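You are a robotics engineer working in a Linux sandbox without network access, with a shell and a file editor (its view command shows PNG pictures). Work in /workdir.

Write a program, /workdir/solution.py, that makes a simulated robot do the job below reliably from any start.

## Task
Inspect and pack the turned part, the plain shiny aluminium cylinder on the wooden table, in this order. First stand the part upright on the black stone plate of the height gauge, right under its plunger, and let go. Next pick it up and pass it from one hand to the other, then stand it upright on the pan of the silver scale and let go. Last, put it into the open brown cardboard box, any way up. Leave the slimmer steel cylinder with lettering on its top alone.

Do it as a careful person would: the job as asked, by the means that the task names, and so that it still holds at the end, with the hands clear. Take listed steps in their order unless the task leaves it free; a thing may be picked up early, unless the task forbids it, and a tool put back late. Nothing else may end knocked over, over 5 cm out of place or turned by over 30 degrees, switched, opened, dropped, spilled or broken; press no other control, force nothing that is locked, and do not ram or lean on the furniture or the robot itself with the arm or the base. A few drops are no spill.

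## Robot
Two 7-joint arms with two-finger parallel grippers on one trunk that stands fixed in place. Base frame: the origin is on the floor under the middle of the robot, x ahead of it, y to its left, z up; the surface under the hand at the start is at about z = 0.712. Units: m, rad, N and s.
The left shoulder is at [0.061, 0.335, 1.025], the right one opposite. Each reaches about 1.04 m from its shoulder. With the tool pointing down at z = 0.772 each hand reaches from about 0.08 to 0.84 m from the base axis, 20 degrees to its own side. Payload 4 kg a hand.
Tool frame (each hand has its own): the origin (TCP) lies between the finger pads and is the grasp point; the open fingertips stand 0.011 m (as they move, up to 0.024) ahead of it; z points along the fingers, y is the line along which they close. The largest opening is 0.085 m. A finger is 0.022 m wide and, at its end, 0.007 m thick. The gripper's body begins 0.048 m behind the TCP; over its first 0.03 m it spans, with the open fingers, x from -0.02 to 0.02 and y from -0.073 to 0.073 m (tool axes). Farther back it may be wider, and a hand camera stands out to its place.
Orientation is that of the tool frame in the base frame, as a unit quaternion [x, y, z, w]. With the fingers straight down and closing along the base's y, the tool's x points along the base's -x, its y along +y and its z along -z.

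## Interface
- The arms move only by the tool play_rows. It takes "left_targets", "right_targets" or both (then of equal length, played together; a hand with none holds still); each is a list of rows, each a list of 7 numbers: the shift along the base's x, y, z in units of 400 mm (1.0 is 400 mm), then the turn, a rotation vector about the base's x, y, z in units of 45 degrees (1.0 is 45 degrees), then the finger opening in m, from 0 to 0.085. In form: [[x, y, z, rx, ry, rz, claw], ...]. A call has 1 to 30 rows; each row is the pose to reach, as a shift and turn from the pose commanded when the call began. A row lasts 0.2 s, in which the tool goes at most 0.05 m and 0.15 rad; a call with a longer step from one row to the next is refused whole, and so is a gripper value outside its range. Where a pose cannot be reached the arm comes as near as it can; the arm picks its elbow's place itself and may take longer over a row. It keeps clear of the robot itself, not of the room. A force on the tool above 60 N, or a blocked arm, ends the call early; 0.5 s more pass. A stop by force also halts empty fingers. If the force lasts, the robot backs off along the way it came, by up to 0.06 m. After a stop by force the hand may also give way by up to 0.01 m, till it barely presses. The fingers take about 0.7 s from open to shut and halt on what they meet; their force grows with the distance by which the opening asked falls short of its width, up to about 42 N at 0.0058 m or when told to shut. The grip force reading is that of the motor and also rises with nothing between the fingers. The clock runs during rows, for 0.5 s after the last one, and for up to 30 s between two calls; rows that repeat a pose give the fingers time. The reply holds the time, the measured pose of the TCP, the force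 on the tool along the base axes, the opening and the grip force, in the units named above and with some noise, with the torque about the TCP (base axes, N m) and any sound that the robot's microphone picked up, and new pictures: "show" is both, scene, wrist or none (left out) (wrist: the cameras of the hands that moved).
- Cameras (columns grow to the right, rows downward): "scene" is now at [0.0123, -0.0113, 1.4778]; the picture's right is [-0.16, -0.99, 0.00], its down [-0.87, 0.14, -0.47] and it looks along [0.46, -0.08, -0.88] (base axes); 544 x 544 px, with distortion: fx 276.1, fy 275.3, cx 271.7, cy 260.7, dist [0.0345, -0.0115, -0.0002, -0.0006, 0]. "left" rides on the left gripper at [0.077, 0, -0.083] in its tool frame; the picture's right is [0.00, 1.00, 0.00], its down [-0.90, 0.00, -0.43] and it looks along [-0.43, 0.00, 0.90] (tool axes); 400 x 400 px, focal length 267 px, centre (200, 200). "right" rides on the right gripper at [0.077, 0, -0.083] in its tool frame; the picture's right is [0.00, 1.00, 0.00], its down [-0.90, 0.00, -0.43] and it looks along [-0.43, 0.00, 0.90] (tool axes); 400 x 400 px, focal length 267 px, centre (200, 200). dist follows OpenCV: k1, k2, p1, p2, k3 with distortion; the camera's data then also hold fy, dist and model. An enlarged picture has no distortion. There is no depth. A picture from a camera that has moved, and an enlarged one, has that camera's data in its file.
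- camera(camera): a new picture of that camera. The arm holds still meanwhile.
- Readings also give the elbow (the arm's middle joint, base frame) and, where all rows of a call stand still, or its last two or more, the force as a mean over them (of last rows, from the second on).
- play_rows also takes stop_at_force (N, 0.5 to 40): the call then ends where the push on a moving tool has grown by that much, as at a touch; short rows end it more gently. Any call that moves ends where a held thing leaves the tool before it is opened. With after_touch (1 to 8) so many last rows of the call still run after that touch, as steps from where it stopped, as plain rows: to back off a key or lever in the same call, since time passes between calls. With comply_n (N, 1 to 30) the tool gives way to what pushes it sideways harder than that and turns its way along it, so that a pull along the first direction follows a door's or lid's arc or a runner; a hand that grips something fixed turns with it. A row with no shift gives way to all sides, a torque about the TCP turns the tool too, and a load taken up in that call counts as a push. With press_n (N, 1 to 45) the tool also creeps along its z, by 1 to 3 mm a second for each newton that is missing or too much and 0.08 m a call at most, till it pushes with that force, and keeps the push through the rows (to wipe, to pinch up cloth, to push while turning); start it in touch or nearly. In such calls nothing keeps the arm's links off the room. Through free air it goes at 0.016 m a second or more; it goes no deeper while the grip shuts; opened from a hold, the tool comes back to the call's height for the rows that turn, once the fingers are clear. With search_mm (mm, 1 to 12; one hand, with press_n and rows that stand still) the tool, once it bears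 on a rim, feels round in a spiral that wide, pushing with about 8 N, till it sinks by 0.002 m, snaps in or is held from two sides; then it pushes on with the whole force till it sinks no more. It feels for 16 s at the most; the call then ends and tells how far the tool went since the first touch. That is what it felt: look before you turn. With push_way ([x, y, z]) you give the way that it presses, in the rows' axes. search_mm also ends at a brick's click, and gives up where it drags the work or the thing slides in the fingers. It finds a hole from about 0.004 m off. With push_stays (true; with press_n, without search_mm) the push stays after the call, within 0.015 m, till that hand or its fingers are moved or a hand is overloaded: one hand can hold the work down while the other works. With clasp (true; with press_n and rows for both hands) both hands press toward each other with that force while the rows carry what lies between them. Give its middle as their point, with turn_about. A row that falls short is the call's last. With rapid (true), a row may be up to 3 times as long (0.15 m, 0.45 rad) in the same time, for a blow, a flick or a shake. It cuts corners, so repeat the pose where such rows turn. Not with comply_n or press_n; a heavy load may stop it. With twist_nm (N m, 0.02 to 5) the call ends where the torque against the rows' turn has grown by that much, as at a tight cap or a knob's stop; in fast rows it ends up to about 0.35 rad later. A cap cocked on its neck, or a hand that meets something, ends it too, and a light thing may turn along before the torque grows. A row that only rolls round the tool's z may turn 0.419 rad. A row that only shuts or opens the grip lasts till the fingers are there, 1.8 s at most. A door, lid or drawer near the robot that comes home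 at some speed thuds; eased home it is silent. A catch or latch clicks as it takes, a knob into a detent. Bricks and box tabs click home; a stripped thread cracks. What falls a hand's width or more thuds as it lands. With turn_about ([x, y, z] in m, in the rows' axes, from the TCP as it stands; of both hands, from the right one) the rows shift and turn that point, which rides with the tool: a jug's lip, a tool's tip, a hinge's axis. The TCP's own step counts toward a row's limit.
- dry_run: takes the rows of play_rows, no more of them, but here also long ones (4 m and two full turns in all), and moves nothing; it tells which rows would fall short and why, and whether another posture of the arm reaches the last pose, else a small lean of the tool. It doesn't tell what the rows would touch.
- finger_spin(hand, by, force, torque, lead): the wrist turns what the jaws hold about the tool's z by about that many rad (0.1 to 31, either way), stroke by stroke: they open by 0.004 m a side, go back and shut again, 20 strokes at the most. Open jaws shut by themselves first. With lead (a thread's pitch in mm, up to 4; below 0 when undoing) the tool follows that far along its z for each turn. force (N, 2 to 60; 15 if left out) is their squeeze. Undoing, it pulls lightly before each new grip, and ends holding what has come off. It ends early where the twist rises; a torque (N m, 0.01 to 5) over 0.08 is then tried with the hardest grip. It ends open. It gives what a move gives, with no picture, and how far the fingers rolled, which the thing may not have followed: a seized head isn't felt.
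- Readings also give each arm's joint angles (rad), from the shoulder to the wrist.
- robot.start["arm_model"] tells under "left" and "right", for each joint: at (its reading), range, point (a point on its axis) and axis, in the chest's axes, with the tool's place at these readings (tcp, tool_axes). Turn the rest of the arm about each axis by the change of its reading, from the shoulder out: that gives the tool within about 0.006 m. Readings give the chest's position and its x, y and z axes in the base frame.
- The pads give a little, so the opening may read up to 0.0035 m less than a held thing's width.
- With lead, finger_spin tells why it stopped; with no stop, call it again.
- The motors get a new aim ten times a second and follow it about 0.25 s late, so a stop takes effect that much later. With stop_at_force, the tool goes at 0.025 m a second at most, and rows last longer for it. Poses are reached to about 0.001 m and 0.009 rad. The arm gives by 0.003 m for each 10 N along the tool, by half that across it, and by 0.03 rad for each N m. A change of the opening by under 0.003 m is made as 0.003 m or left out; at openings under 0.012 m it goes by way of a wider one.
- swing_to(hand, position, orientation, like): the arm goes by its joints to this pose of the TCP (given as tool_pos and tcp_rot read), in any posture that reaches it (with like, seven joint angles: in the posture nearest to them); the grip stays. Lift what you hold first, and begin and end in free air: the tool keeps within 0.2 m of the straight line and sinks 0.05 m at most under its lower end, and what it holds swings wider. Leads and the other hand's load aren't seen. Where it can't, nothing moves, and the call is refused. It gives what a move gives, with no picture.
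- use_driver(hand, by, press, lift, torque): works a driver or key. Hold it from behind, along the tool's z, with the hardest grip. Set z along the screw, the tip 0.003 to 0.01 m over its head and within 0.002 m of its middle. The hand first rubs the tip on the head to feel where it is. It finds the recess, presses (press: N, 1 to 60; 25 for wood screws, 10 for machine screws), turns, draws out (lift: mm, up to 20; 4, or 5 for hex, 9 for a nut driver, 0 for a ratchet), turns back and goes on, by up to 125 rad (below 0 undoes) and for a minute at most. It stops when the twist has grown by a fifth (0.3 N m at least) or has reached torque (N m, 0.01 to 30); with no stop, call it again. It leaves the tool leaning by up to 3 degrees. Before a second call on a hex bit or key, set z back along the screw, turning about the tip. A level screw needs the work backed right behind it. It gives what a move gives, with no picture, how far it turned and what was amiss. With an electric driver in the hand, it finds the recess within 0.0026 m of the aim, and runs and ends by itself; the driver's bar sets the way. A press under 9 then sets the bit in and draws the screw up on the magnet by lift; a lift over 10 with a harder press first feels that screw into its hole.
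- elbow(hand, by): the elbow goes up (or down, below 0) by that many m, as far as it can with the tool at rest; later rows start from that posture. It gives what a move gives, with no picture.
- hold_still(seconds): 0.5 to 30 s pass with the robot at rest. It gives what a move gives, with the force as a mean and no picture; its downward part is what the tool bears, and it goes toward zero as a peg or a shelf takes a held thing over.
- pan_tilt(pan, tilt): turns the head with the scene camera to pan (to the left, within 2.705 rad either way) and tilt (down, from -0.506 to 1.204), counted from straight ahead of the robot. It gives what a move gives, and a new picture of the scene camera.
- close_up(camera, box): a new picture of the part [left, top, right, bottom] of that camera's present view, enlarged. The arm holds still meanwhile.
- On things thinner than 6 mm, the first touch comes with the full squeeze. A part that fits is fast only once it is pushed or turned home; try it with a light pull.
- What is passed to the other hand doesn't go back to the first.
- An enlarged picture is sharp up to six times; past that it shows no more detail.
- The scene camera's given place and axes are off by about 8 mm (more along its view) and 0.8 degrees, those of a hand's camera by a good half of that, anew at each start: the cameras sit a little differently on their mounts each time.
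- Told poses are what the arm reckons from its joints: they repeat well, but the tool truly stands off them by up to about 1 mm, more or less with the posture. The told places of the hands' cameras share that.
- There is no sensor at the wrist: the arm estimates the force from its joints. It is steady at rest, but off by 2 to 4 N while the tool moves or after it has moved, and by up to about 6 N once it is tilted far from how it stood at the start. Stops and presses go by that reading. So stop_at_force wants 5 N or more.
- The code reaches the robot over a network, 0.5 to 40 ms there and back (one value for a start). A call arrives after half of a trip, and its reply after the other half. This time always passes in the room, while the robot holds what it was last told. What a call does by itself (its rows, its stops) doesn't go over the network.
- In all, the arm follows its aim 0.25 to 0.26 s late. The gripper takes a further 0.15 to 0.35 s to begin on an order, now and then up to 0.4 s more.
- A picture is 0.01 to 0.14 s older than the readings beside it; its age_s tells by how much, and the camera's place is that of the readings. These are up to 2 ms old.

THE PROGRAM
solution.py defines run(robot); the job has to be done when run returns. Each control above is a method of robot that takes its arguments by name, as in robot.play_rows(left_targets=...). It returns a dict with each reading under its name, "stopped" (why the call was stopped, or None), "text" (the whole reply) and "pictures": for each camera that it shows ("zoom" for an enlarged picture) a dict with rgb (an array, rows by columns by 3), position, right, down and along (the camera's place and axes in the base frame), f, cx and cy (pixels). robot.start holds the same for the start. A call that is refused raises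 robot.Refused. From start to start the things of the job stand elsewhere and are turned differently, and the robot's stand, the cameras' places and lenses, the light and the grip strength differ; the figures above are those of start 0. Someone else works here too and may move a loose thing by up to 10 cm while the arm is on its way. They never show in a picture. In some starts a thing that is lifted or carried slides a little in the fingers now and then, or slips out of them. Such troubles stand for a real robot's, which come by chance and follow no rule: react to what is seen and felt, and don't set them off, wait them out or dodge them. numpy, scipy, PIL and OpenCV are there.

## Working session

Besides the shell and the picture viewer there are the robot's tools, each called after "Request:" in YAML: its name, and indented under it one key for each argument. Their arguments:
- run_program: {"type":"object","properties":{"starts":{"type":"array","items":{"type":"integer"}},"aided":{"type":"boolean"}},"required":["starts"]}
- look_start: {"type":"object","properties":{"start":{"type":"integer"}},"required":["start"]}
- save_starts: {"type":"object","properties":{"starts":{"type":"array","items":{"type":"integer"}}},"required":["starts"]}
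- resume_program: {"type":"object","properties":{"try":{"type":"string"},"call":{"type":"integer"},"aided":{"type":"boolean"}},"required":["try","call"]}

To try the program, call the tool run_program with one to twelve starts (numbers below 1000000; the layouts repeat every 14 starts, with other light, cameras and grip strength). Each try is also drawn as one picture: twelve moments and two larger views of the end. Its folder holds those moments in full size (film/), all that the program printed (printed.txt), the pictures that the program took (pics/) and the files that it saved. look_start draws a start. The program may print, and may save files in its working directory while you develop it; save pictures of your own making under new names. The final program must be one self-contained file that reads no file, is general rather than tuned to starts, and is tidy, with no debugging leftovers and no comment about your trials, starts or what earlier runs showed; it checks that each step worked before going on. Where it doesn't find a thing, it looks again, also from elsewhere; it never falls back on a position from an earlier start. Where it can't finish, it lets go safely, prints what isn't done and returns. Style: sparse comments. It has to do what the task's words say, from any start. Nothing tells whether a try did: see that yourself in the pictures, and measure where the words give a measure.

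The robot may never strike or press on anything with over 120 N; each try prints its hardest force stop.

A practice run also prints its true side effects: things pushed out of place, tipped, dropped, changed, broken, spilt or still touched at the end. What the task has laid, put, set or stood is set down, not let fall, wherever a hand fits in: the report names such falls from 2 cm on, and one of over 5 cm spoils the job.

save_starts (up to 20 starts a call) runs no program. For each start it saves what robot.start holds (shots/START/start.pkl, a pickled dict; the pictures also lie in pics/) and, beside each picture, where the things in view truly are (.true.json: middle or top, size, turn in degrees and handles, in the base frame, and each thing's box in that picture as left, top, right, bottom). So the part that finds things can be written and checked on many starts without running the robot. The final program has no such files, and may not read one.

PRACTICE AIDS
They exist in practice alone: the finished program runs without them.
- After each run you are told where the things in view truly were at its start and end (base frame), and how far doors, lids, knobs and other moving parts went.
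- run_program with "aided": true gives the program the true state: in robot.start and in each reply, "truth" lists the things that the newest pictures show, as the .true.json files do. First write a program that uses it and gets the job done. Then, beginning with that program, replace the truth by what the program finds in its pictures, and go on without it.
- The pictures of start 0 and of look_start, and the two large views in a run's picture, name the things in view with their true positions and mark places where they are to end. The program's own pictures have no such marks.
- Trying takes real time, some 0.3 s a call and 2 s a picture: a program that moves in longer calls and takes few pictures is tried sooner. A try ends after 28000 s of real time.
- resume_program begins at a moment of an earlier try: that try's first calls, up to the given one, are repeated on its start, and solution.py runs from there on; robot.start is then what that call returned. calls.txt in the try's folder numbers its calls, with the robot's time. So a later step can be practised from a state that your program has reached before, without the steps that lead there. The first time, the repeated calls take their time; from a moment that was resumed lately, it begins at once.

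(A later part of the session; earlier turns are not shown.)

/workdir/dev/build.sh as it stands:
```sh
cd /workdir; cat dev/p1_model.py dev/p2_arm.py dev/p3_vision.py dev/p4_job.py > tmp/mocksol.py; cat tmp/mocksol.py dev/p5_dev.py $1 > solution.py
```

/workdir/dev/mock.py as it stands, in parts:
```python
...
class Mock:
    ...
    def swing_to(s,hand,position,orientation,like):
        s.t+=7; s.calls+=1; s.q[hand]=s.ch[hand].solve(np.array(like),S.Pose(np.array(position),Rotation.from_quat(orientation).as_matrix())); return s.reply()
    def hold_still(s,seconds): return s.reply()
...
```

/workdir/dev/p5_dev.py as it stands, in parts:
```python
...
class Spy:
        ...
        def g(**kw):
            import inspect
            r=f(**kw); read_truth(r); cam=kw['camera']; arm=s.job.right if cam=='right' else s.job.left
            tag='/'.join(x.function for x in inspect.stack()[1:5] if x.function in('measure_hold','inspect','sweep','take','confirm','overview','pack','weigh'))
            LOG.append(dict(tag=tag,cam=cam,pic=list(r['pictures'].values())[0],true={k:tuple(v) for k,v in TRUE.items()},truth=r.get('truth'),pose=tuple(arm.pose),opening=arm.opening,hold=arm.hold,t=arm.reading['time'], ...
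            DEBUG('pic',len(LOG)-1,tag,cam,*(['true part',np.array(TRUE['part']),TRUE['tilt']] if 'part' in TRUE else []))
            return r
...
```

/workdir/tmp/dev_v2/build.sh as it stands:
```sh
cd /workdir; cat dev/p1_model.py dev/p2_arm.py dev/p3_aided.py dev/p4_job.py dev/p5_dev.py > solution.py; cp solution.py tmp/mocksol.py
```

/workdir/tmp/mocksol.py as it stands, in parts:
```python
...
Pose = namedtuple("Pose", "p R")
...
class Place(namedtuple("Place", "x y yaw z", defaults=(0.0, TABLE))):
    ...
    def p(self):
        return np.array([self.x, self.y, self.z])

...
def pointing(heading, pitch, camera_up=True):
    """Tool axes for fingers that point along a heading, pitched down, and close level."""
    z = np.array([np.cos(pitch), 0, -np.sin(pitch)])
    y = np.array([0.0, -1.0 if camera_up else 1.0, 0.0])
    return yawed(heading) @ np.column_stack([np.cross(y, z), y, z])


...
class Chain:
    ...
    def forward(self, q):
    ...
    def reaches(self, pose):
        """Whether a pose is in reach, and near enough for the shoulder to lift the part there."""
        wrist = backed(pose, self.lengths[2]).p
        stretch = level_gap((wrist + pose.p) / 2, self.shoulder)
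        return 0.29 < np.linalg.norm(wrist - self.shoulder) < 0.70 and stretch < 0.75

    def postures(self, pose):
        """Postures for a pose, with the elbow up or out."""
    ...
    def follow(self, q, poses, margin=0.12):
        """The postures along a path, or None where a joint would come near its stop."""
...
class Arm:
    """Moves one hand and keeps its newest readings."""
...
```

Request:
resume_program:
  try: "025_start112"
  call: 116
  aided: true

```text
start 112: the program ran to its end; ended at 208 s after 3 calls; force stops 0; side effects: none; picture: runs/032_start112/film.png
truly, at the start (base frame, m): turned aluminium part middle [0.387, 0.115, 0.746], turned 160.0 degrees; measuring spot top [0.65, 0.32, 0.752], turned 180.0 degrees; bench scale pan top [0.635, -0.098, 0.73], turned 180.0 degrees; small shipping box middle [0.371, -0.329, 0.751], turned -114.0 degrees; steel setting master middle [0.295, 0.3, 0.746], turned 180.0 degrees; bench scale tare button middle [0.58, 0.006, 0.731], slid to -0.0 (shut 0.0, open 0.002); height gauge middle [0.615, 0.32, 0.832], turned 180.0 degrees; bench scale middle [0.635, -0.08, 0.721], turned 180.0 degrees
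truly, at the end (base frame, m): turned aluminium part middle [0.633, -0.102, 0.764], turned 61.0 degrees; measuring spot top [0.65, 0.32, 0.752], turned 180.0 degrees; bench scale pan top [0.635, -0.098, 0.73], turned 180.0 degrees; small shipping box middle [0.371, -0.329, 0.751], turned -114.0 degrees; bench scale middle [0.635, -0.08, 0.721], turned 180.0 degrees; bench scale tare button middle [0.58, 0.006, 0.731], slid to -0.0 (shut 0.0, open 0.002); gauge plunger middle [0.655, 0.32, 0.831], slid to -0.0 (shut 0.0, open 0.01); steel setting master middle [0.295, 0.3, 0.746], turned 180.0 degrees; height gauge middle [0.615, 0.32, 0.832], turned 180.0 degrees
truly, parts that move: bench scale tare button slides from 0 (shut) to 2 (open) mm: -0 at the start, -0 to -0 on the way, -0 at the end; gauge plunger slides from 0 (shut) to 10 (open) mm: -0 at the start, -0 to 0.8 on the way, -0 at the end
0, 0.085]], 'show': 'none'}
swing {'hand': 'left', 'position': [0.4, 0.5, 1.08], 'like': [-1.3220311011707564, 0.38085118414961366, -1.2212716616798345, 1.5384580127368679, 0.3584215509950466, 1.4734557248645597, -0.2110496190654655], 'orientation': [0.9887710779360424, 0.14943813247359922, 3.027238339209631e-17, -4.575223265108785e-18]}
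time: 207.4
left_tool_pos: [0.4001, 0.5002, 1.0798]
left_tcp_rot: [0.988, 0.151, 0.0, 0.0]
left_wrist_force: [-0.4, 0.8, 2.1]
left_ft_torque: [-0.23, -0.09, -0.11]
left_opening: 0.085
left_grasp_force: 0.1
left_joint angles: [-1.293, 0.353, -1.155, 1.538, 0.323, 1.463, -0.178]
left_elbow: [0.0891, 0.467, 1.4219]
right_tool_pos: [0.6049, -0.1364, 0.8719]
right_tcp_rot: [-0.428, 0.871, 0.103, 0.219]
right_wrist_force: [-0.7, 1.3, -3.7]
right_ft_torque: [-0.04, -0.17, -0.08]
right_opening: 0.0853
right_grasp_force: 0.1
right_joint angles: [-0.051, 0.642, -0.337, 1.747, -0.281, 0.415, -2.175]
right_elbow: [0.3099, -0.3489, 1.3631]
chest position: [-0.0002, -0.0001, 1.025]
chest axes: [[1.0, 0.0, 0.0], [0.0, 1.0, 0.0], [0.0, 0.0, 1.0]]
head pan, tilt: [-0.002, 0.902]
[-1.04   0.799 -0.482  2.107  2.171 -1.018 -0.464] [0.4434 0.2987 0.9235] 0.136 0.272
[-1.0611  0.7618 -0.5381  2.0596  2.017  -0.8113 -0.4402] [0.5165 0.3515 0.9151] 0.069 0.296
[-1.0822  0.7247 -0.5942  2.0122  1.863  -0.6045 -0.4163] [0.5743 0.4156 0.92  ] 0.083 0.321
[-1.1033  0.6875 -0.6502  1.9648  1.709  -0.3978 -0.3925] [0.6125 0.4837 0.9342] 0.093 0.329
[-1.1243  0.6503 -0.7063  1.9173  1.555  -0.191  -0.3687] [0.6301 0.5484 0.9533] 0.149 0.337
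[-1.1454  0.6132 -0.7624  1.8699  1.401   0.0157 -0.3448] [0.6287 0.6032 0.9731] 0.193 0.348
[-1.1665  0.576  -0.8185  1.8225  1.247   0.2225 -0.321 ] [0.6117 0.6427 0.9905] 0.227 0.361
[-1.1876  0.5388 -0.8746  1.7751  1.093   0.4292 -0.2972] [0.5839 0.6635 1.0044] 0.251 0.376
[-1.2087  0.5017 -0.9307  1.7277  0.939   0.636  -0.2733] [0.5498 0.6641 1.0153] 0.263 0.393
[-1.2297  0.4645 -0.9868  1.6803  0.785   0.8427 -0.2495] [0.5131 0.6449 1.0254] 0.266 0.412
[-1.2508  0.4273 -1.0428  1.6328  0.631   1.0495 -0.2257] [0.4757 0.6083 1.0376] 0.263 0.432
[-1.2719  0.3902 -1.0989  1.5854  0.477   1.2562 -0.2018] [0.4383 0.5582 1.0551] 0.258 0.453
[-1.293  0.353 -1.155  1.538  0.323  1.463 -0.178] [0.4    0.4996 1.0801] 0.268 0.474
rows {'left_targets': [[-0.00024999999999997247, -0.0004999999999999449, 0.0004999999999999449, 2.3163421102682112e-17, -7.444299136389911e-17, -0.004228262389340335, 0.085]], 'show': 'none'}
```

```bash
cd /workdir; cat runs/032_start112/printed.txt | cut -c1-330; ls runs/032_start112/film
```

```text
[-0.869  1.122 -0.583  2.136  1.874 -0.679 -0.124] [0.4757 0.2111 0.8262]
rows {'left_targets': [[-0.019949566706922578, 0.05447118333385029, 0.06076273789595965, 0.0, 0.0, 0.0, 0.085], [-0.039899133413845156, 0.10894236666770057, 0.1215254757919193, 0.0, 0.0, 0.0, 0.085], [-0.059848700120767734, 0.16341355000155086, 0.18228821368787895, 0.0, 0.0, 0.0, 0.085], [-0.07979826682769031, 0.2178847333354011
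swing {'hand': 'left', 'position': [0.4, 0.5, 1.08], 'like': [-1.3220311011707564, 0.38085118414961366, -1.2212716616798345, 1.5384580127368679, 0.3584215509950466, 1.4734557248645597, -0.2110496190654655], 'orientation': [0.9887710779360424, 0.14943813247359922, 3.027238339209631e-17, -4.575223265108785e-18]}
time: 207.4
left_tool_pos: [0.4001, 0.5002, 1.0798]
left_tcp_rot: [0.988, 0.151, 0.0, 0.0]
left_wrist_force: [-0.4, 0.8, 2.1]
left_ft_torque: [-0.23, -0.09, -0.11]
left_opening: 0.085
left_grasp_force: 0.1
left_joint angles: [-1.293, 0.353, -1.155, 1.538, 0.323, 1.463, -0.178]
left_elbow: [0.0891, 0.467, 1.4219]
right_tool_pos: [0.6049, -0.1364, 0.8719]
right_tcp_rot: [-0.428, 0.871, 0.103, 0.219]
right_wrist_force: [-0.7, 1.3, -3.7]
right_ft_torque: [-0.04, -0.17, -0.08]
right_opening: 0.0853
right_grasp_force: 0.1
right_joint angles: [-0.051, 0.642, -0.337, 1.747, -0.281, 0.415, -2.175]
right_elbow: [0.3099, -0.3489, 1.3631]
chest position: [-0.0002, -0.0001, 1.025]
chest axes: [[1.0, 0.0, 0.0], [0.0, 1.0, 0.0], [0.0, 0.0, 1.0]]
head pan, tilt: [-0.002, 0.902]
[-1.04   0.799 -0.482  2.107  2.171 -1.018 -0.464] [0.4434 0.2987 0.9235] 0.136 0.272
[-1.0611  0.7618 -0.5381  2.0596  2.017  -0.8113 -0.4402] [0.5165 0.3515 0.9151] 0.069 0.296
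[-1.0822  0.7247 -0.5942  2.0122  1.863  -0.6045 -0.4163] [0.5743 0.4156 0.92  ] 0.083 0.321
[-1.1033  0.6875 -0.6502  1.9648  1.709  -0.3978 -0.3925] [0.6125 0.4837 0.9342] 0.093 0.329
[-1.1243  0.6503 -0.7063  1.9173  1.555  -0.191  -0.3687] [0.6301 0.5484 0.9533] 0.149 0.337
[-1.1454  0.6132 -0.7624  1.8699  1.401   0.0157 -0.3448] [0.6287 0.6032 0.9731] 0.193 0.348
[-1.1665  0.576  -0.8185  1.8225  1.247   0.2225 -0.321 ] [0.6117 0.6427 0.9905] 0.227 0.361
[-1.1876  0.5388 -0.8746  1.7751  1.093   0.4292 -0.2972] [0.5839 0.6635 1.0044] 0.251 0.376
[-1.2087  0.5017 -0.9307  1.7277  0.939   0.636  -0.2733] [0.5498 0.6641 1.0153] 0.263 0.393
[-1.2297  0.4645 -0.9868  1.6803  0.785   0.8427 -0.2495] [0.5131 0.6449 1.0254] 0.266 0.412
[-1.2508  0.4273 -1.0428  1.6328  0.631   1.0495 -0.2257] [0.4757 0.6083 1.0376] 0.263 0.432
[-1.2719  0.3902 -1.0989  1.5854  0.477   1.2562 -0.2018] [0.4383 0.5582 1.0551] 0.258 0.453
[-1.293  0.353 -1.155  1.538  0.323  1.463 -0.178] [0.4    0.4996 1.0801] 0.268 0.474
rows {'left_targets': [[-0.00024999999999997247, -0.0004999999999999449, 0.0004999999999999449, 2.3163421102682112e-17, -7.444299136389911e-17, -0.004228262389340335, 0.085]], 'show': 'none'}
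00_127s.png
01_134s.png
02_144s.png
03_144s.png
04_153s.png
05_161s.png
06_170s.png
07_180s.png
08_192s.png
09_192s.png
10_207s.png
11_208s.png
```

```bash
cd /workdir; cat > dev/ex3.py <<'EOF'

def run(robot):
    arm=Arm(robot,'left'); g=np.random.default_rng(1); n=0
    def swing(pose,like):
        q0=arm.joints; t0=arm.reading['time']
        try: arm.reading=robot.swing_to(hand='left',position=pose.p.tolist(),orientation=Rotation.from_matrix(pose.R).as_quat().tolist(),like=like.tolist())
        except robot.Refused as e: print('refused',e); return
        q1=arm.joints; P=np.array([arm.chain.forward(q)[0].p for q in np.linspace(q0,q1,25)]); d=P[-1]-P[0]
        s=np.clip((P-P[0])@d/(d@d+1e-9),0,1); dev=np.linalg.norm(P-P[0]-s[:,None]*d,axis=1).max(); sink=min(P[0,2],P[-1,2])-P[:,2].min()
        print('R %.3f %.3f %.3f %.3f %.2f %.3f %.3f'%(dev,sink,np.abs(q1-q0).max(),np.linalg.norm(q1-q0),arm.reading['time']-t0,np.linalg.norm(np.diff(P,axis=0),axis=1).sum(),np.abs(q1-like).max()),(q1-q0).round(2))
    arm.reading=robot.hold_still(seconds=0.5)
    while n<60:
        pose=Pose(g.uniform([0.35,0.2,1.1],[0.6,0.6,1.2]),pointing(g.uniform(-1.5,1.0),g.uniform(0.3,1.57)))
        qs=[q for q in arm.chain.postures(pose) if arm.chain.follow(q,[pose])] if arm.chain.reaches(pose) else []
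        if qs: swing(pose,qs[g.integers(len(qs))]); n+=1
EOF
sh dev/build.sh dev/ex3.py
```

```text
(no output)
```

Request:
resume_program:
  try: "025_start112"
  call: 155
  aided: true

```text
start 112: the program ran to its end; ended at 801 s after 61 calls; force stops 0; side effects: none; picture: runs/033_start112/film.png
truly, at the start (base frame, m): turned aluminium part middle [0.387, 0.115, 0.746], turned 160.0 degrees; measuring spot top [0.65, 0.32, 0.752], turned 180.0 degrees; bench scale pan top [0.635, -0.098, 0.73], turned 180.0 degrees; small shipping box middle [0.371, -0.329, 0.751], turned -114.0 degrees; steel setting master middle [0.295, 0.3, 0.746], turned 180.0 degrees; bench scale tare button middle [0.58, 0.006, 0.731], slid to -0.0 (shut 0.0, open 0.002); height gauge middle [0.615, 0.32, 0.832], turned 180.0 degrees; bench scale middle [0.635, -0.08, 0.721], turned 180.0 degrees
truly, at the end (base frame, m): turned aluminium part middle [0.37, -0.333, 0.75], turned 29.0 degrees; measuring spot top [0.65, 0.32, 0.752], turned 180.0 degrees; bench scale pan top [0.635, -0.098, 0.73], turned 180.0 degrees; small shipping box middle [0.371, -0.329, 0.751], turned -114.0 degrees; height gauge middle [0.615, 0.32, 0.832], turned 180.0 degrees
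truly, parts that move: bench scale tare button slides from 0 (shut) to 2 (open) mm: -0 at the start, -0 to -0 on the way, -0 at the end
4]
R 0.044 0.006 0.843 1.516 3.00 0.221 0.031 [-0.41  0.32 -0.84 -0.21  0.78  0.68 -0.44]
R 0.003 0.000 0.726 1.287 2.80 0.156 0.004 [ 0.66  0.15  0.65 -0.08 -0.47 -0.17  0.73]
R 0.358 0.000 2.769 3.736 8.70 0.912 0.066 [-0.59 -0.08 -0.61  0.25 -2.1  -2.77  1.03]
R 0.458 0.000 4.758 6.288 16.60 1.333 0.022 [-0.07 -0.38  0.97  0.23  4.76  0.31 -3.96]
R 0.263 0.000 2.503 3.680 8.80 0.656 0.014 [ 0.47  0.33 -1.06 -0.25 -1.95  2.5   1.4 ]
R 0.043 0.005 0.873 1.161 3.30 0.300 0.006 [-0.61  0.07  0.26  0.18 -0.08 -0.87  0.32]
R 0.334 0.000 2.840 4.378 11.90 0.818 0.048 [ 1.11 -0.07 -0.15 -0.36 -2.84 -2.25  2.16]
R 0.015 0.000 4.629 4.681 14.00 0.247 0.184 [-0.39  0.26  0.4  -0.04 -0.24  0.22 -4.63]
R 0.476 0.021 5.220 5.459 17.30 1.426 0.093 [-1.06 -0.14  0.1   0.59  5.22  0.66  0.79]
R 0.266 0.172 3.518 5.839 12.80 0.955 0.044 [ 1.72 -0.08  1.27 -0.52 -3.38  2.33  3.52]
R 0.359 0.000 3.254 3.815 10.10 0.839 0.013 [-0.09 -0.18 -0.96 -0.28 -1.71 -3.25 -0.09]
R 0.274 0.000 2.435 3.925 9.20 0.796 0.042 [-1.09  0.24 -0.88  0.8   2.44  2.36 -1.11]
refused it found no way there; nothing moved
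R 0.011 0.000 1.026 1.370 3.80 0.243 0.033 [-0.19  0.15  0.62  0.05 -0.62  0.04  1.03]
R 0.168 0.103 3.737 4.426 11.50 0.485 0.031 [ 0.66 -0.35 -0.86  0.    1.9   0.84 -3.74]
R 0.353 0.029 3.806 5.032 14.60 1.442 0.037 [-0.24  0.14  0.72 -0.55 -3.81 -3.15  0.05]
R 0.423 0.000 3.032 4.830 11.30 1.224 0.021 [ 1.04 -0.41  0.78 -0.02  2.68  3.03  2.25]
R 0.083 0.064 2.126 3.267 6.90 0.241 0.074 [-0.79  0.33 -1.67  0.69  1.45 -0.23 -2.13]
R 0.046 0.045 1.604 2.628 5.30 0.316 0.041 [ 0.32 -0.04  1.41 -1.03 -1.08  0.18  1.6 ]
R 0.434 0.000 2.989 4.545 11.20 1.002 0.042 [ 1.09 -0.27  0.27  0.51 -2.99 -2.85  1.42]
R 0.548 0.000 5.004 5.691 19.50 1.419 0.075 [-1.09  0.32  0.66 -0.18  5.   -0.19 -2.35]
R 0.548 0.000 5.214 5.794 15.80 1.603 0.005 [-0.57  0.08 -1.62  0.11 -5.21  0.55 -1.76]
R 0.515 0.000 5.435 5.789 16.40 1.580 0.123 [ 0.6  -0.3   1.51 -0.02  5.44 -0.13  1.11]
R 0.549 0.000 4.972 6.042 16.10 1.504 0.003 [ 0.55  0.14 -0.95 -0.13 -4.97 -0.3   3.23]
R 0.439 0.000 3.194 4.515 11.40 1.174 0.031 [-0.34  0.13 -0.56  0.12  2.82  3.19 -1.33]
R 0.008 0.000 0.883 1.255 3.30 0.024 0.043 [-0.68 -0.21 -0.4   0.17 -0.09 -0.29 -0.88]
R 0.037 0.000 1.981 2.306 6.40 0.318 0.036 [ 0.16  0.27  0.84 -0.63 -0.07  0.44  1.98]
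R 0.358 0.000 2.971 4.674 11.70 0.978 0.099 [ 0.23 -0.16  0.33  0.51  2.16 -2.81 -2.97]
R 0.330 0.003 2.575 4.147 8.70 0.807 0.018 [-0.05  0.15 -0.48 -0.32 -2.12  2.58  2.39]
```

```bash
cd /workdir; grep -v "^R" runs/033_start112/printed.txt | cut -c1-300; echo "dev sink maxdq normdq dur len likeerr"; grep "^R" runs/033_start112/printed.txt | sort -k4,4n
```

```text
refused it found no way there; nothing moved
refused it found no way there; nothing moved
refused it found no way there; nothing moved
dev sink maxdq normdq dur len likeerr
R 0.003 0.000 0.418 0.698 1.80 0.088 0.023 [-0.09  0.08 -0.42  0.33  0.18  0.06 -0.39]
R 0.014 0.000 0.612 0.773 2.40 0.217 0.026 [ 0.61  0.08  0.21 -0.36 -0.12  0.08 -0.16]
R 0.003 0.000 0.726 1.287 2.80 0.156 0.004 [ 0.66  0.15  0.65 -0.08 -0.47 -0.17  0.73]
R 0.044 0.006 0.843 1.516 3.00 0.221 0.031 [-0.41  0.32 -0.84 -0.21  0.78  0.68 -0.44]
R 0.028 0.008 0.873 1.221 3.30 0.186 0.017 [-0.05  0.08 -0.3   0.42  0.17 -0.87 -0.65]
R 0.043 0.005 0.873 1.161 3.30 0.300 0.006 [-0.61  0.07  0.26  0.18 -0.08 -0.87  0.32]
R 0.008 0.000 0.883 1.255 3.30 0.024 0.043 [-0.68 -0.21 -0.4   0.17 -0.09 -0.29 -0.88]
R 0.036 0.000 0.944 1.753 3.10 0.228 0.010 [-0.83 -0.35 -0.94  0.76  0.27 -0.23 -0.82]
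R 0.033 0.020 1.001 1.462 3.80 0.257 0.005 [ 0.19  0.    0.23 -0.11 -0.25  0.98  1.  ]
R 0.011 0.000 1.026 1.370 3.80 0.243 0.033 [-0.19  0.15  0.62  0.05 -0.62  0.04  1.03]
R 0.026 0.014 1.047 1.534 3.50 0.120 0.035 [-0.32  0.39 -1.05  0.07  0.75 -0.04 -0.66]
R 0.066 0.004 1.049 1.744 3.80 0.190 0.046 [-0.54 -0.32  0.32  0.51 -1.05 -0.95  0.54]
R 0.013 0.004 1.223 1.628 4.30 0.070 0.073 [ 0.55 -0.08  0.14 -0.37  0.64  0.53 -1.22]
R 0.008 0.000 1.321 1.692 4.50 0.095 0.005 [ 0.29  0.51  0.02 -0.4   0.16  0.76  1.32]
R 0.023 0.000 1.471 2.132 5.00 0.233 0.014 [ 0.63  0.08  1.19 -0.45 -0.55 -0.24  1.47]
R 0.046 0.045 1.604 2.628 5.30 0.316 0.041 [ 0.32 -0.04  1.41 -1.03 -1.08  0.18  1.6 ]
R 0.016 0.013 1.906 2.395 6.30 0.134 0.010 [ 0.76  0.04  0.84 -0.59 -0.56  0.4   1.91]
R 0.037 0.000 1.981 2.306 6.40 0.318 0.036 [ 0.16  0.27  0.84 -0.63 -0.07  0.44  1.98]
R 0.022 0.010 2.035 2.347 6.70 0.073 0.020 [ 0.15  0.29  0.39 -0.51 -0.8   0.46  2.04]
R 0.230 0.000 2.037 3.300 6.70 0.551 0.114 [-0.15 -0.42  1.46  0.06  1.79 -2.04 -1.09]
R 0.026 0.023 2.100 2.417 6.70 0.245 0.066 [ 0.67 -0.03  0.47 -0.24  0.84  0.04 -2.1 ]
R 0.070 0.041 2.105 2.803 6.80 0.356 0.029 [-0.65 -0.2   0.89 -0.64 -1.3  -0.27  2.1 ]
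R 0.083 0.064 2.126 3.267 6.90 0.241 0.074 [-0.79  0.33 -1.67  0.69  1.45 -0.23 -2.13]
R 0.274 0.000 2.435 3.925 9.20 0.796 0.042 [-1.09  0.24 -0.88  0.8   2.44  2.36 -1.11]
R 0.263 0.000 2.503 3.680 8.80 0.656 0.014 [ 0.47  0.33 -1.06 -0.25 -1.95  2.5   1.4 ]
R 0.279 0.007 2.509 4.399 10.40 0.833 0.062 [-0.93 -0.58 -0.09  0.94  2.48  2.19  2.51]
R 0.288 0.000 2.536 3.988 8.10 0.710 0.170 [-0.73 -0.36 -0.56  0.47 -2.54 -2.    2.07]
R 0.330 0.003 2.575 4.147 8.70 0.807 0.018 [-0.05  0.15 -0.48 -0.32 -2.12  2.58  2.39]
R 0.192 0.000 2.735 3.253 8.60 0.431 0.029 [ 1.09  0.49 -0.58  0.49 -1.02  2.74 -0.2 ]
R 0.358 0.000 2.769 3.736 8.70 0.912 0.066 [-0.59 -0.08 -0.61  0.25 -2.1  -2.77  1.03]
R 0.334 0.000 2.840 4.378 11.90 0.818 0.048 [ 1.11 -0.07 -0.15 -0.36 -2.84 -2.25  2.16]
R 0.358 0.000 2.971 4.674 11.70 0.978 0.099 [ 0.23 -0.16  0.33  0.51  2.16 -2.81 -2.97]
R 0.434 0.000 2.989 4.545 11.20 1.002 0.042 [ 1.09 -0.27  0.27  0.51 -2.99 -2.85  1.42]
R 0.307 0.000 3.016 3.739 9.50 0.644 0.064 [-0.35 -0.2  -0.85  1.38 -1.45 -3.02 -0.02]
R 0.423 0.000 3.032 4.830 11.30 1.224 0.021 [ 1.04 -0.41  0.78 -0.02  2.68  3.03  2.25]
R 0.218 0.003 3.134 4.790 9.70 0.657 0.192 [-1.19 -0.44 -0.32  0.07  3.08  1.39 -3.13]
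R 0.327 0.000 3.161 5.039 10.10 0.923 0.062 [-1.3   0.2  -0.86  0.38  3.16  2.45 -2.6 ]
R 0.439 0.000 3.194 4.515 11.40 1.174 0.031 [-0.34  0.13 -0.56  0.12  2.82  3.19 -1.33]
R 0.446 0.000 3.238 4.647 10.00 1.079 0.050 [-0.59 -0.22 -1.13  0.81 -2.8  -3.24  0.97]
R 0.359 0.000 3.254 3.815 10.10 0.839 0.013 [-0.09 -0.18 -0.96 -0.28 -1.71 -3.25 -0.09]
R 0.434 0.000 3.383 4.860 14.30 1.219 0.049 [-0.08 -0.07  0.03 -0.03  2.85  3.38 -2.  ]
R 0.266 0.172 3.518 5.839 12.80 0.955 0.044 [ 1.72 -0.08  1.27 -0.52 -3.38  2.33  3.52]
R 0.168 0.103 3.737 4.426 11.50 0.485 0.031 [ 0.66 -0.35 -0.86  0.    1.9   0.84 -3.74]
R 0.386 0.118 3.771 5.908 16.20 1.133 0.049 [ 0.85 -0.22  0.54 -0.06  3.42  2.82 -3.77]
R 0.353 0.029 3.806 5.032 14.60 1.442 0.037 [-0.24  0.14  0.72 -0.55 -3.81 -3.15  0.05]
R 0.065 0.000 3.807 4.476 11.70 0.281 0.024 [ 1.31  0.66  0.59 -1.08 -0.62 -1.22 -3.81]
R 0.298 0.000 3.930 5.780 12.20 0.850 0.006 [ 0.18  0.43 -0.22 -0.33 -3.92 -1.5   3.93]
R 0.368 0.069 4.227 5.757 13.50 1.549 0.019 [ 0.79  0.33  1.17 -1.29 -4.23 -3.39  0.08]
R 0.543 0.000 4.622 6.133 17.20 1.450 0.034 [ 1.05  0.4  -0.8  -0.74 -4.62 -0.16  3.71]
R 0.015 0.000 4.629 4.681 14.00 0.247 0.184 [-0.39  0.26  0.4  -0.04 -0.24  0.22 -4.63]
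R 0.458 0.000 4.758 6.288 16.60 1.333 0.022 [-0.07 -0.38  0.97  0.23  4.76  0.31 -3.96]
R 0.549 0.000 4.972 6.042 16.10 1.504 0.003 [ 0.55  0.14 -0.95 -0.13 -4.97 -0.3   3.23]
R 0.548 0.000 5.004 5.691 19.50 1.419 0.075 [-1.09  0.32  0.66 -0.18  5.   -0.19 -2.35]
R 0.689 0.003 5.131 5.497 20.90 2.043 0.076 [-1.53 -0.8  -0.43  0.72  5.13  0.32  0.28]
R 0.548 0.000 5.214 5.794 15.80 1.603 0.005 [-0.57  0.08 -1.62  0.11 -5.21  0.55 -1.76]
R 0.476 0.021 5.220 5.459 17.30 1.426 0.093 [-1.06 -0.14  0.1   0.59  5.22  0.66  0.79]
R 0.515 0.000 5.435 5.789 16.40 1.580 0.123 [ 0.6  -0.3   1.51 -0.02  5.44 -0.13  1.11]
```

```bash
cd /workdir; ls; ls dev tmp; wc -l dev/p*.py tmp/final_v1.py; cp tmp/final_v1.py solution.py; cat dev/build.sh dev/final.sh
```

```text
dev
pics
runs
shots
solution.py
start0
tmp
dev:
base.py
brief.py
build.sh
ex1.py
ex2.py
ex3.py
final.sh
g1.py
g10.py
g11.py
g12.py
g13.py
g14.py
g15.py
g16.py
g17.py
g18.py
g19.py
g2.py
g3.py
g4.py
g5.py
g6.py
g7.py
g8.py
g9.py
kin.py
l1.py
l2.py
l3.py
l4.py
l5.py
l6.py
meas.py
mock.py
mont.py
only_pack.py
p1_model.py
p2_arm.py
p3_aided.py
p3_vision.py
p4_job.py
p5_dev.py
sab1.py
sab2.py
sab3.py
sheet.py
t1.py
t2.py
vlib.py

tmp:
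R.pkl
a.png
b.png
dev_v2
final.py
final_v1.py
first.pkl
gauge.pkl
m0.png
m1.png
m1.txt
m2.png
m2.txt
m3.png
marg0.pkl
marg1.pkl
mocksol.py
mocksol_before.py
o0
o1
p3_before_gauge.py
t.py
   282 dev/p1_model.py
   125 dev/p2_arm.py
    52 dev/p3_aided.py
   306 dev/p3_vision.py
   525 dev/p4_job.py
    38 dev/p5_dev.py
  1222 tmp/final_v1.py
  2550 total
cd /workdir; cat dev/p1_model.py dev/p2_arm.py dev/p3_vision.py dev/p4_job.py > tmp/mocksol.py; cat tmp/mocksol.py dev/p5_dev.py $1 > solution.py
cd /workdir; cat dev/p1_model.py dev/p2_arm.py dev/p3_vision.py dev/p4_job.py | grep -v 'DEBUG(' > tmp/final.py
```

```bash
cd /workdir; cat dev/p1_model.py dev/p2_arm.py
```

```text
"""Gauge, hand over, weigh and pack the turned aluminium part."""
from collections import deque, namedtuple
from contextlib import suppress
from itertools import islice, product

import cv2
import numpy as np
from scipy.ndimage import gaussian_filter, map_coordinates, maximum_filter1d, minimum_filter1d
from scipy.spatial import ConvexHull
from scipy.spatial.transform import Rotation

# Sizes in m. The gauge's own x runs from its free end to its column; the scale's keys lie at its +y.
TABLE = 0.712
PART_R, PART_H, CHAMFER = 0.0325, 0.068, 0.0016
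MASTER_R = 0.025
PLATE = (0.15, 0.08, 0.04)
SCALE = (0.085, 0.11, 0.018)
BOX = (0.084, 0.047, 0.078)
BOX_FLOOR = 0.004
UNDER_PLUNGER = (0.0375, 0.0)
PLATE_REST = (-0.08, 0.0)
PAN = (0.0, -0.018)
TARE_KEY = (-0.055, 0.086)

PART_NAMES = ("part", "lying")
OPEN = 0.085
TRIES = 10
HANDOVER_HEIGHT = 0.064
TURNING_BACK = 0.008
RED, GREEN, BLUE = range(3)
UP = np.array([0.0, 0.0, 1.0])
RING = np.array([(np.cos(a), np.sin(a), 0) for a in np.arange(12) * np.pi / 6])

# Each solid: x, y, half length, half width, corner radius, foot and top over the thing's foot.
SOLIDS = {
    "part": [(0, 0, PART_R, PART_R, PART_R, 0, PART_H)],
    "lying": [(0, 0, PART_H / 2, PART_R, 0, 0, 2 * PART_R)],
    "master": [(0, 0, MASTER_R, MASTER_R, MASTER_R, 0, PART_H)],
    "scale": [(0, 0, SCALE[0], SCALE[1], 0.02, 0, SCALE[2] + 0.002)],
    "gauge": [(0, 0, PLATE[0], PLATE[1], 0, 0, PLATE[2]),
              (0.038, 0, 0.019, 0.031, 0.005, 0.158, 0.228),
              (0.083, 0, 0.054, 0.02, 0, 0.137, 0.161),
              (0.115, 0, 0.014, 0.014, 0.014, 0, 0.24),
              (0.115, 0, 0.023, 0.023, 0.023, 0, 0.05)],
    "box": [(s * (BOX[0] - 0.002), 0, 0.002, BOX[1], 0, 0, BOX[2]) for s in (-1, 1)]
           + [(0, s * (BOX[1] - 0.002), BOX[0], 0.002, 0, 0, BOX[2]) for s in (-1, 1)],
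}

Pose = namedtuple("Pose", "p R")


class Trouble(Exception):
    """A step did not work."""


class Place(namedtuple("Place", "x y yaw z", defaults=(0.0, TABLE))):
    """Where the foot of a thing stands."""

    @property
    def p(self):
        return np.array([self.x, self.y, self.z])

    def at(self, x, y, z=0.0):
        c, s = np.cos(self.yaw), np.sin(self.yaw)
        return np.stack(np.broadcast_arrays(self.x + c * x - s * y, self.y + s * x + c * y, self.z + z), -1)

    def local(self, points):
        return (points - self.p) @ yawed(self.yaw)


def yawed(angle):
    c, s = np.cos(angle), np.sin(angle)
    return np.array([[c, -s, 0], [s, c, 0], [0, 0, 1]])


def turned(rotvec):
    return Rotation.from_rotvec(rotvec).as_matrix()


def turn_between(a, b):
    return Rotation.from_matrix(b @ a.T).as_rotvec()


def wrapped(angle):
    return (angle + np.pi) % (2 * np.pi) - np.pi


def level_gap(a, b):
    return np.linalg.norm((a - b)[..., :2], axis=-1)


def pointing(heading, pitch, camera_up=True):
    """Tool axes for fingers that point along a heading, pitched down, and close level."""
    z = np.array([np.cos(pitch), 0, -np.sin(pitch)])
    y = np.array([0.0, -1.0 if camera_up else 1.0, 0.0])
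    return yawed(heading) @ np.column_stack([np.cross(y, z), y, z])


class Grip(namedtuple("Grip", "pitch camera_up height back", defaults=(0.0,))):
    """A way to hold the standing part."""

    def pose(self, foot, heading):
        return backed(Pose(foot + self.height * UP, pointing(heading, self.pitch, self.camera_up)), self.back)


SIDE_GRIP = Grip(np.radians(22), True, 0.024, 0.003)


def backed(pose, by):
    return Pose(pose.p - by * pose.R[:, 2], pose.R)


def raised(pose, by):
    return Pose(pose.p + by * UP, pose.R)


def between(poses, step=0.04, turn=0.13):
    """Evenly spaced poses on the straight legs through the given ones."""
    out = [poses[0]]
    for a, b in zip(poses, poses[1:]):
        shift, spin = b.p - a.p, turn_between(a.R, b.R)
        n = int(max(1, np.ceil(np.linalg.norm(shift) / step), np.ceil(np.linalg.norm(spin) / turn)))
        out += [Pose(a.p + shift * i / n, turned(spin * i / n) @ a.R) for i in range(1, n + 1)]
    return out


def hand_balls(opening):
    """Balls (x, y, z, radius in tool axes) that cover a hand."""
    w = opening / 2
    balls = [(0, 0, z, r) for z, r in ((-0.068, 0.02), (-0.09, 0.022), (-0.135, 0.041), (-0.17, 0.042),
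                                       (-0.21, 0.047), (-0.26, 0.047), (-0.31, 0.05))]
    balls += [(0.09, 0, -0.104, 0.02), (0.06, 0, -0.12, 0.012), (0.062, 0, -0.16, 0.02)]
    for s in (-1, 1):
        balls += [(x, s * (w + 0.004), z, 0.005) for x in (-0.006, 0.006) for z in (0.012, 0.0)]
        balls += [(0, s * (w + 0.006), -0.016, 0.011), (0, s * (w + 0.012), -0.035, 0.015),
                  (0, s * 0.035, -0.06, 0.02), (0, s * 0.035, -0.09, 0.02), (0.062, s * 0.03, -0.16, 0.02)]
        balls += [(0, s * 0.059, z, 0.015) for z in (-0.05, -0.07, -0.09)]
        balls += [(-0.044, s * 0.008, z, 0.012) for z in (-0.1, -0.116)]
    return np.array(balls)


def distance(points, things):
    """How far each point is from the nearest of the things."""
    nearest = np.full(points.shape[:-1], 9.0)
    for name, place in things.items():
        q = place.local(points)
        for x, y, a, b, r, foot, top in SOLIDS[name]:
            dx, dy = np.abs(q[..., 0] - x) - a + r, np.abs(q[..., 1] - y) - b + r
            side = np.hypot(np.maximum(dx, 0), np.maximum(dy, 0)) + np.minimum(np.maximum(dx, dy), 0) - r
            over = np.maximum(foot - q[..., 2], q[..., 2] - top)
            gap = np.hypot(np.maximum(side, 0), np.maximum(over, 0)) + np.minimum(np.maximum(side, over), 0)
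            nearest = np.minimum(nearest, gap)
    return nearest


def ground(things, points):
    """The height of what a part would stand on at these points."""
    level = np.full(np.shape(points)[:-1], TABLE)
    for name, size, top in (("gauge", PLATE, PLATE[2]), ("scale", SCALE, SCALE[2]), ("box", BOX, BOX_FLOOR)):
        if name in things:
            inside = (np.abs(things[name].local(points)[..., :2]) < size[:2]).all(-1)
            level = np.where(inside, TABLE + top, level)
    return level[()]


def beyond(things, points):
    """How far points lie outside the stretch between the things, which is sure to be table."""
    corners = [things[name].at(x * size[0], y * size[1])[:2] for x, y in product((-1, 1), repeat=2)
               for name, size in (("gauge", PLATE), ("scale", SCALE), ("box", BOX), ("master", (0.02, 0.02)))]
    sides = ConvexHull(corners).equations
    return np.maximum(0, (points[..., :2] @ sides[:, :2].T + sides[:, 2]).max(-1))


def part_room(feet, things):
    """The room between the things and a part with its foot at each of these points."""
    body = np.vstack([PART_R * RING + z * UP for z in (0, PART_H / 2, PART_H)] + [0.5 * PART_R * RING, 0 * UP])
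    return distance(feet[..., None, :] + body, things).min(-1)


def hand_room(poses, things, opening, lifts=0.0):
    """The room between a hand at each of the poses and the things or the table."""
    balls = hand_balls(opening)
    points = np.array([pose.p + balls[:, :3] @ pose.R.T for pose in poses]) + np.asarray(lifts)[..., None, None] * UP
    return (np.minimum(distance(points, things), points[..., 2] - TABLE) - balls[:, 3]).min(-1)


def clearance(poses, things, opening=OPEN):
    return hand_room(poses, things, opening).min()


class Chain:
    """The joints of one arm."""

    def __init__(self, model, chest):
        self.at, self.limits = np.array(model["at"]), np.array(model["range"])
        self.points = np.array(model["point"]) + chest
        self.axes = np.array([a / np.linalg.norm(a) for a in model["axis"]])
        self.cross = [np.cross(np.eye(3), a) for a in self.axes]
        axes = Rotation.from_matrix(np.array(model["tool_axes"]).T).as_matrix()
        self.tool = Pose(np.array(model["tcp"]) + chest, axes)
        straight, points, axes = self.forward(np.zeros(7))
        self.shoulder, self.straight = points[1], straight.R
        self.lengths = np.diff([points[1, 2], points[3, 2], points[5, 2], straight.p[2]])
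        self.signs = np.sign(axes[:, 1] + axes[:, 2])

    def forward(self, q):
        R, t, points, axes = np.eye(3), np.zeros(3), [], []
        for by, point, axis, k in zip(q - self.at, self.points, self.axes, self.cross):
            points.append(R @ point + t)
            axes.append(R @ axis)
            R = R @ (np.eye(3) + np.sin(by) * k + (1 - np.cos(by)) * k @ k)
            t = points[-1] - R @ point
        return Pose(R @ self.tool.p + t, R @ self.tool.R), np.array(points), np.array(axes)

    def solve(self, q, goal):
        """The posture next to q that reaches the goal, or None."""
        for _ in range(12):
            pose, points, axes = self.forward(q)
            miss = np.r_[goal.p - pose.p, 0.3 * turn_between(pose.R, goal.R)]
            if np.linalg.norm(miss) < 5e-4:
                return q
            J = np.hstack([np.cross(axes, pose.p - points), 0.3 * axes]).T
            step = J.T @ np.linalg.solve(J @ J.T + 1e-4 * np.eye(6), miss)
            q = q + step * min(1, 0.3 / np.abs(step).max())
        return None

    def reaches(self, pose):
        """Whether a pose is in reach, and near enough for the shoulder to lift the part there."""
        wrist = backed(pose, self.lengths[2]).p
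        stretch = level_gap((wrist + pose.p) / 2, self.shoulder)
        return 0.29 < np.linalg.norm(wrist - self.shoulder) < 0.70 and stretch < 0.75

    def postures(self, pose):
        """Postures for a pose, with the elbow up or out."""
        upper, fore, hand = self.lengths
        span = backed(pose, hand).p - self.shoulder
        far = np.linalg.norm(span)
        if not abs(upper - fore) < far < upper + fore:
            return
        way = span / far
        side = np.cross(UP, way) / np.hypot(*way[:2])
        lean = np.arccos((upper ** 2 + far ** 2 - fore ** 2) / (2 * upper * far))
        for swivel in np.sign(self.shoulder[1]) * np.array([0.45, 0.8, 0.1]):
            out = np.cos(swivel) * np.cross(way, side) + np.sin(swivel) * side
            u = np.cos(lean) * way + np.sin(lean) * out
            f = (span - upper * u) / fore
            hinge = np.cross(u, f) / np.linalg.norm(np.cross(u, f))
            arm = Rotation.from_matrix(np.column_stack([np.cross(hinge, u), hinge, u])).as_euler("ZYZ")
            forearm = np.column_stack([np.cross(hinge, f), hinge, f])
            wrist = Rotation.from_matrix(forearm.T @ pose.R @ self.straight.T).as_euler("ZYZ")
            for joints in (wrist, wrist * [1, -1, 1] + [np.pi, 0, np.pi]):
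                q = self.solve(wrapped(np.r_[arm, np.arccos(u @ f), joints] * self.signs), pose)
                if q is not None:
                    yield q

    def follow(self, q, poses, margin=0.12):
        """The postures along a path, or None where a joint would come near its stop."""
        track = []
        for pose in between(poses, 0.06, 0.2):
            q = self.solve(q, pose)
            if q is None or np.minimum(q - self.limits[:, 0], self.limits[:, 1] - q).min() < margin:
                return None
            track.append(q)
        return track

    def link_room(self, track, things):
        joints = np.array([self.forward(q)[1] for q in track])
        points = np.concatenate([joints[:, 3] + s * (joints[:, 5] - joints[:, 3]) for s in np.linspace(0, 1, 5)])
        return np.minimum(distance(points, things), points[:, 2] - TABLE).min() - 0.055

    def can_follow(self, q, poses, things):
        track = self.follow(q, poses)
        return bool(track) and self.link_room(track, things) > 0.03

    def posture_for(self, poses, things):
        """A posture at the first pose from which the arm can follow all the others, or None."""
        if not all(self.reaches(pose) for pose in poses):
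            return None
        for q in sorted(self.postures(poses[0]), key=lambda q: abs(q[4]) > 1.9):
            if self.can_follow(q, poses, things):
                return q
        return None


class NoWay(Trouble):
    """An arm finds no free way."""


class Arm:
    """Moves one hand and keeps its newest readings."""

    def __init__(self, robot, hand):
        self.robot, self.hand, self.reading = robot, hand, robot.start
        self.chain = Chain(robot.start["arm_model"][hand], np.array(robot.start["chest position"]))
        self.claw = OPEN
        self.hold = self.first_hold = None  # the middle of the held part's foot, in tool axes
        self.lost_at = None

    @property
    def pose(self):
        turn = Rotation.from_quat(self.reading[self.hand + "_tcp_rot"])
        return Pose(np.array(self.reading[self.hand + "_tool_pos"]), turn.as_matrix())

    @property
    def joints(self):
        return np.array(self.reading[self.hand + "_joint angles"])

    @property
    def opening(self):
        return self.reading[self.hand + "_opening"]

    @property
    def foot(self):
        return self.pose.p + self.pose.R @ self.hold

    def bearing(self, point):
        way = point - self.chain.shoulder
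        return np.arctan2(way[1], way[0])

    def has_part(self):
        return 2 * PART_R - 0.007 < self.opening < 2 * PART_R + 0.005

    def play(self, rows, **options):
        self.reading = self.robot.play_rows(**{self.hand + "_targets": rows}, show="none", **options)
        if self.reading["stopped"] and "as was asked" not in self.reading["stopped"]: DEBUG("STOPPED", self.reading["stopped"], self.opening)
        if self.hold is not None and not self.has_part():
            self.lost_at, self.hold = self.foot, None
            raise Trouble("the part slipped out of the %s hand" % self.hand)
        return self.reading["stopped"]

    def keep(self, foot):
        self.hold = self.first_hold = self.pose.R.T @ (foot - self.pose.p)

    def move(self, *poses, step=0.04, turn=0.13, touch=None):
        """Go straight through the poses. Returns whether a touch ended the move."""
        options = {"stop_at_force": touch} if touch else {}
        path = between([self.pose, *poses], step, turn)
        for first in range(0, len(path) - 1, 30):
            base = path[first]
            rows = [np.r_[(pose.p - base.p) / 0.4, turn_between(base.R, pose.R) / (np.pi / 4), self.claw].tolist()
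                    for pose in path[first + 1:first + 31]]
            stopped = self.play(rows, **options)
            if stopped and touch and "left the tool" not in stopped:
                return True
            if stopped:
                raise Trouble("the %s arm was stopped: %s" % (self.hand, stopped))
        if np.linalg.norm(self.pose.p - poses[-1].p) > 0.012:
            raise Trouble("the %s arm fell short" % self.hand)
        return False

    def set_fingers(self, opening):
        self.claw = opening
        self.play([[0, 0, 0, 0, 0, 0, opening]] * 3)

    def let_go(self, opening=OPEN):
        self.hold = None
        for _ in range(3):
            self.set_fingers(opening)
            if self.opening > opening - 0.004:
                return
        raise Trouble("the %s hand does not open" % self.hand)

    def ways_up(self, pose, posture, things):
        """Straight ways from a pose into free air, each as its cost, last pose and last posture."""
        ways = [(0, pose, posture)]
        tightest = min(0.02, clearance([pose], things) - 0.002)
        for rise, back, tip in product((0.06, 0.12, 0.2, 0.3), (0, 0.1), (0, 0.7)):
            end = Pose(backed(pose, back).p + rise * UP, turned(tip * np.cross(UP, pose.R[:, 2])) @ pose.R)
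            free = clearance(between([pose, end], 0.02), things) > tightest
            track = free and self.chain.follow(posture, [pose, end], 0)
            if track:
                ways.append((rise + back + 0.2 * tip, end, track[-1]))
        return ways

    def swings(self, start, goal, posture, things):
        """Free swings between the ways up from two poses, each as its first pose, last pose and last posture."""
        pairs = product(self.ways_up(start, self.joints, things), self.ways_up(goal, posture, things))
        pairs = sorted(pairs, key=lambda pair: pair[0][0] + pair[1][0])
        for margin, ((_, out, first), (_, end, last)) in product((0.05, 0.025), pairs):
            track = np.linspace(first, last, 25)
            swing = [self.chain.forward(q)[0] for q in track]
            if clearance(swing, things) > margin and self.chain.link_room(track, things) > margin:
                yield out, end, last

    def travel(self, path, posture, things):
        """Bring the empty hand to the start of a path, over whatever stands between."""
        start, goal = self.pose, path[0]
        tightest = min(0.02, clearance([start, goal], things) - 0.002)
        if (np.linalg.norm(goal.p - start.p) < 0.2 and np.linalg.norm(turn_between(start.R, goal.R)) < 0.7
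                and clearance(between([start, goal], 0.01), things) > tightest
                and self.chain.can_follow(self.joints, [start, *path], things)):
            self.move(goal, step=0.03)
            return
        for out, end, like in islice(self.swings(start, goal, posture, things), 4):
            if out is not start:
                self.move(out)
            try:
                self.reading = self.robot.swing_to(hand=self.hand, position=end.p.tolist(), like=like.tolist(),
                                                   orientation=Rotation.from_matrix(end.R).as_quat().tolist())
            except self.robot.Refused:
                DEBUG("refused")
                self.move(start)
                continue
            self.move(goal)
            return
        DEBUG("no way", start, self.joints, goal, posture, dict(things))
        raise NoWay("no free way for the %s arm" % self.hand)
```

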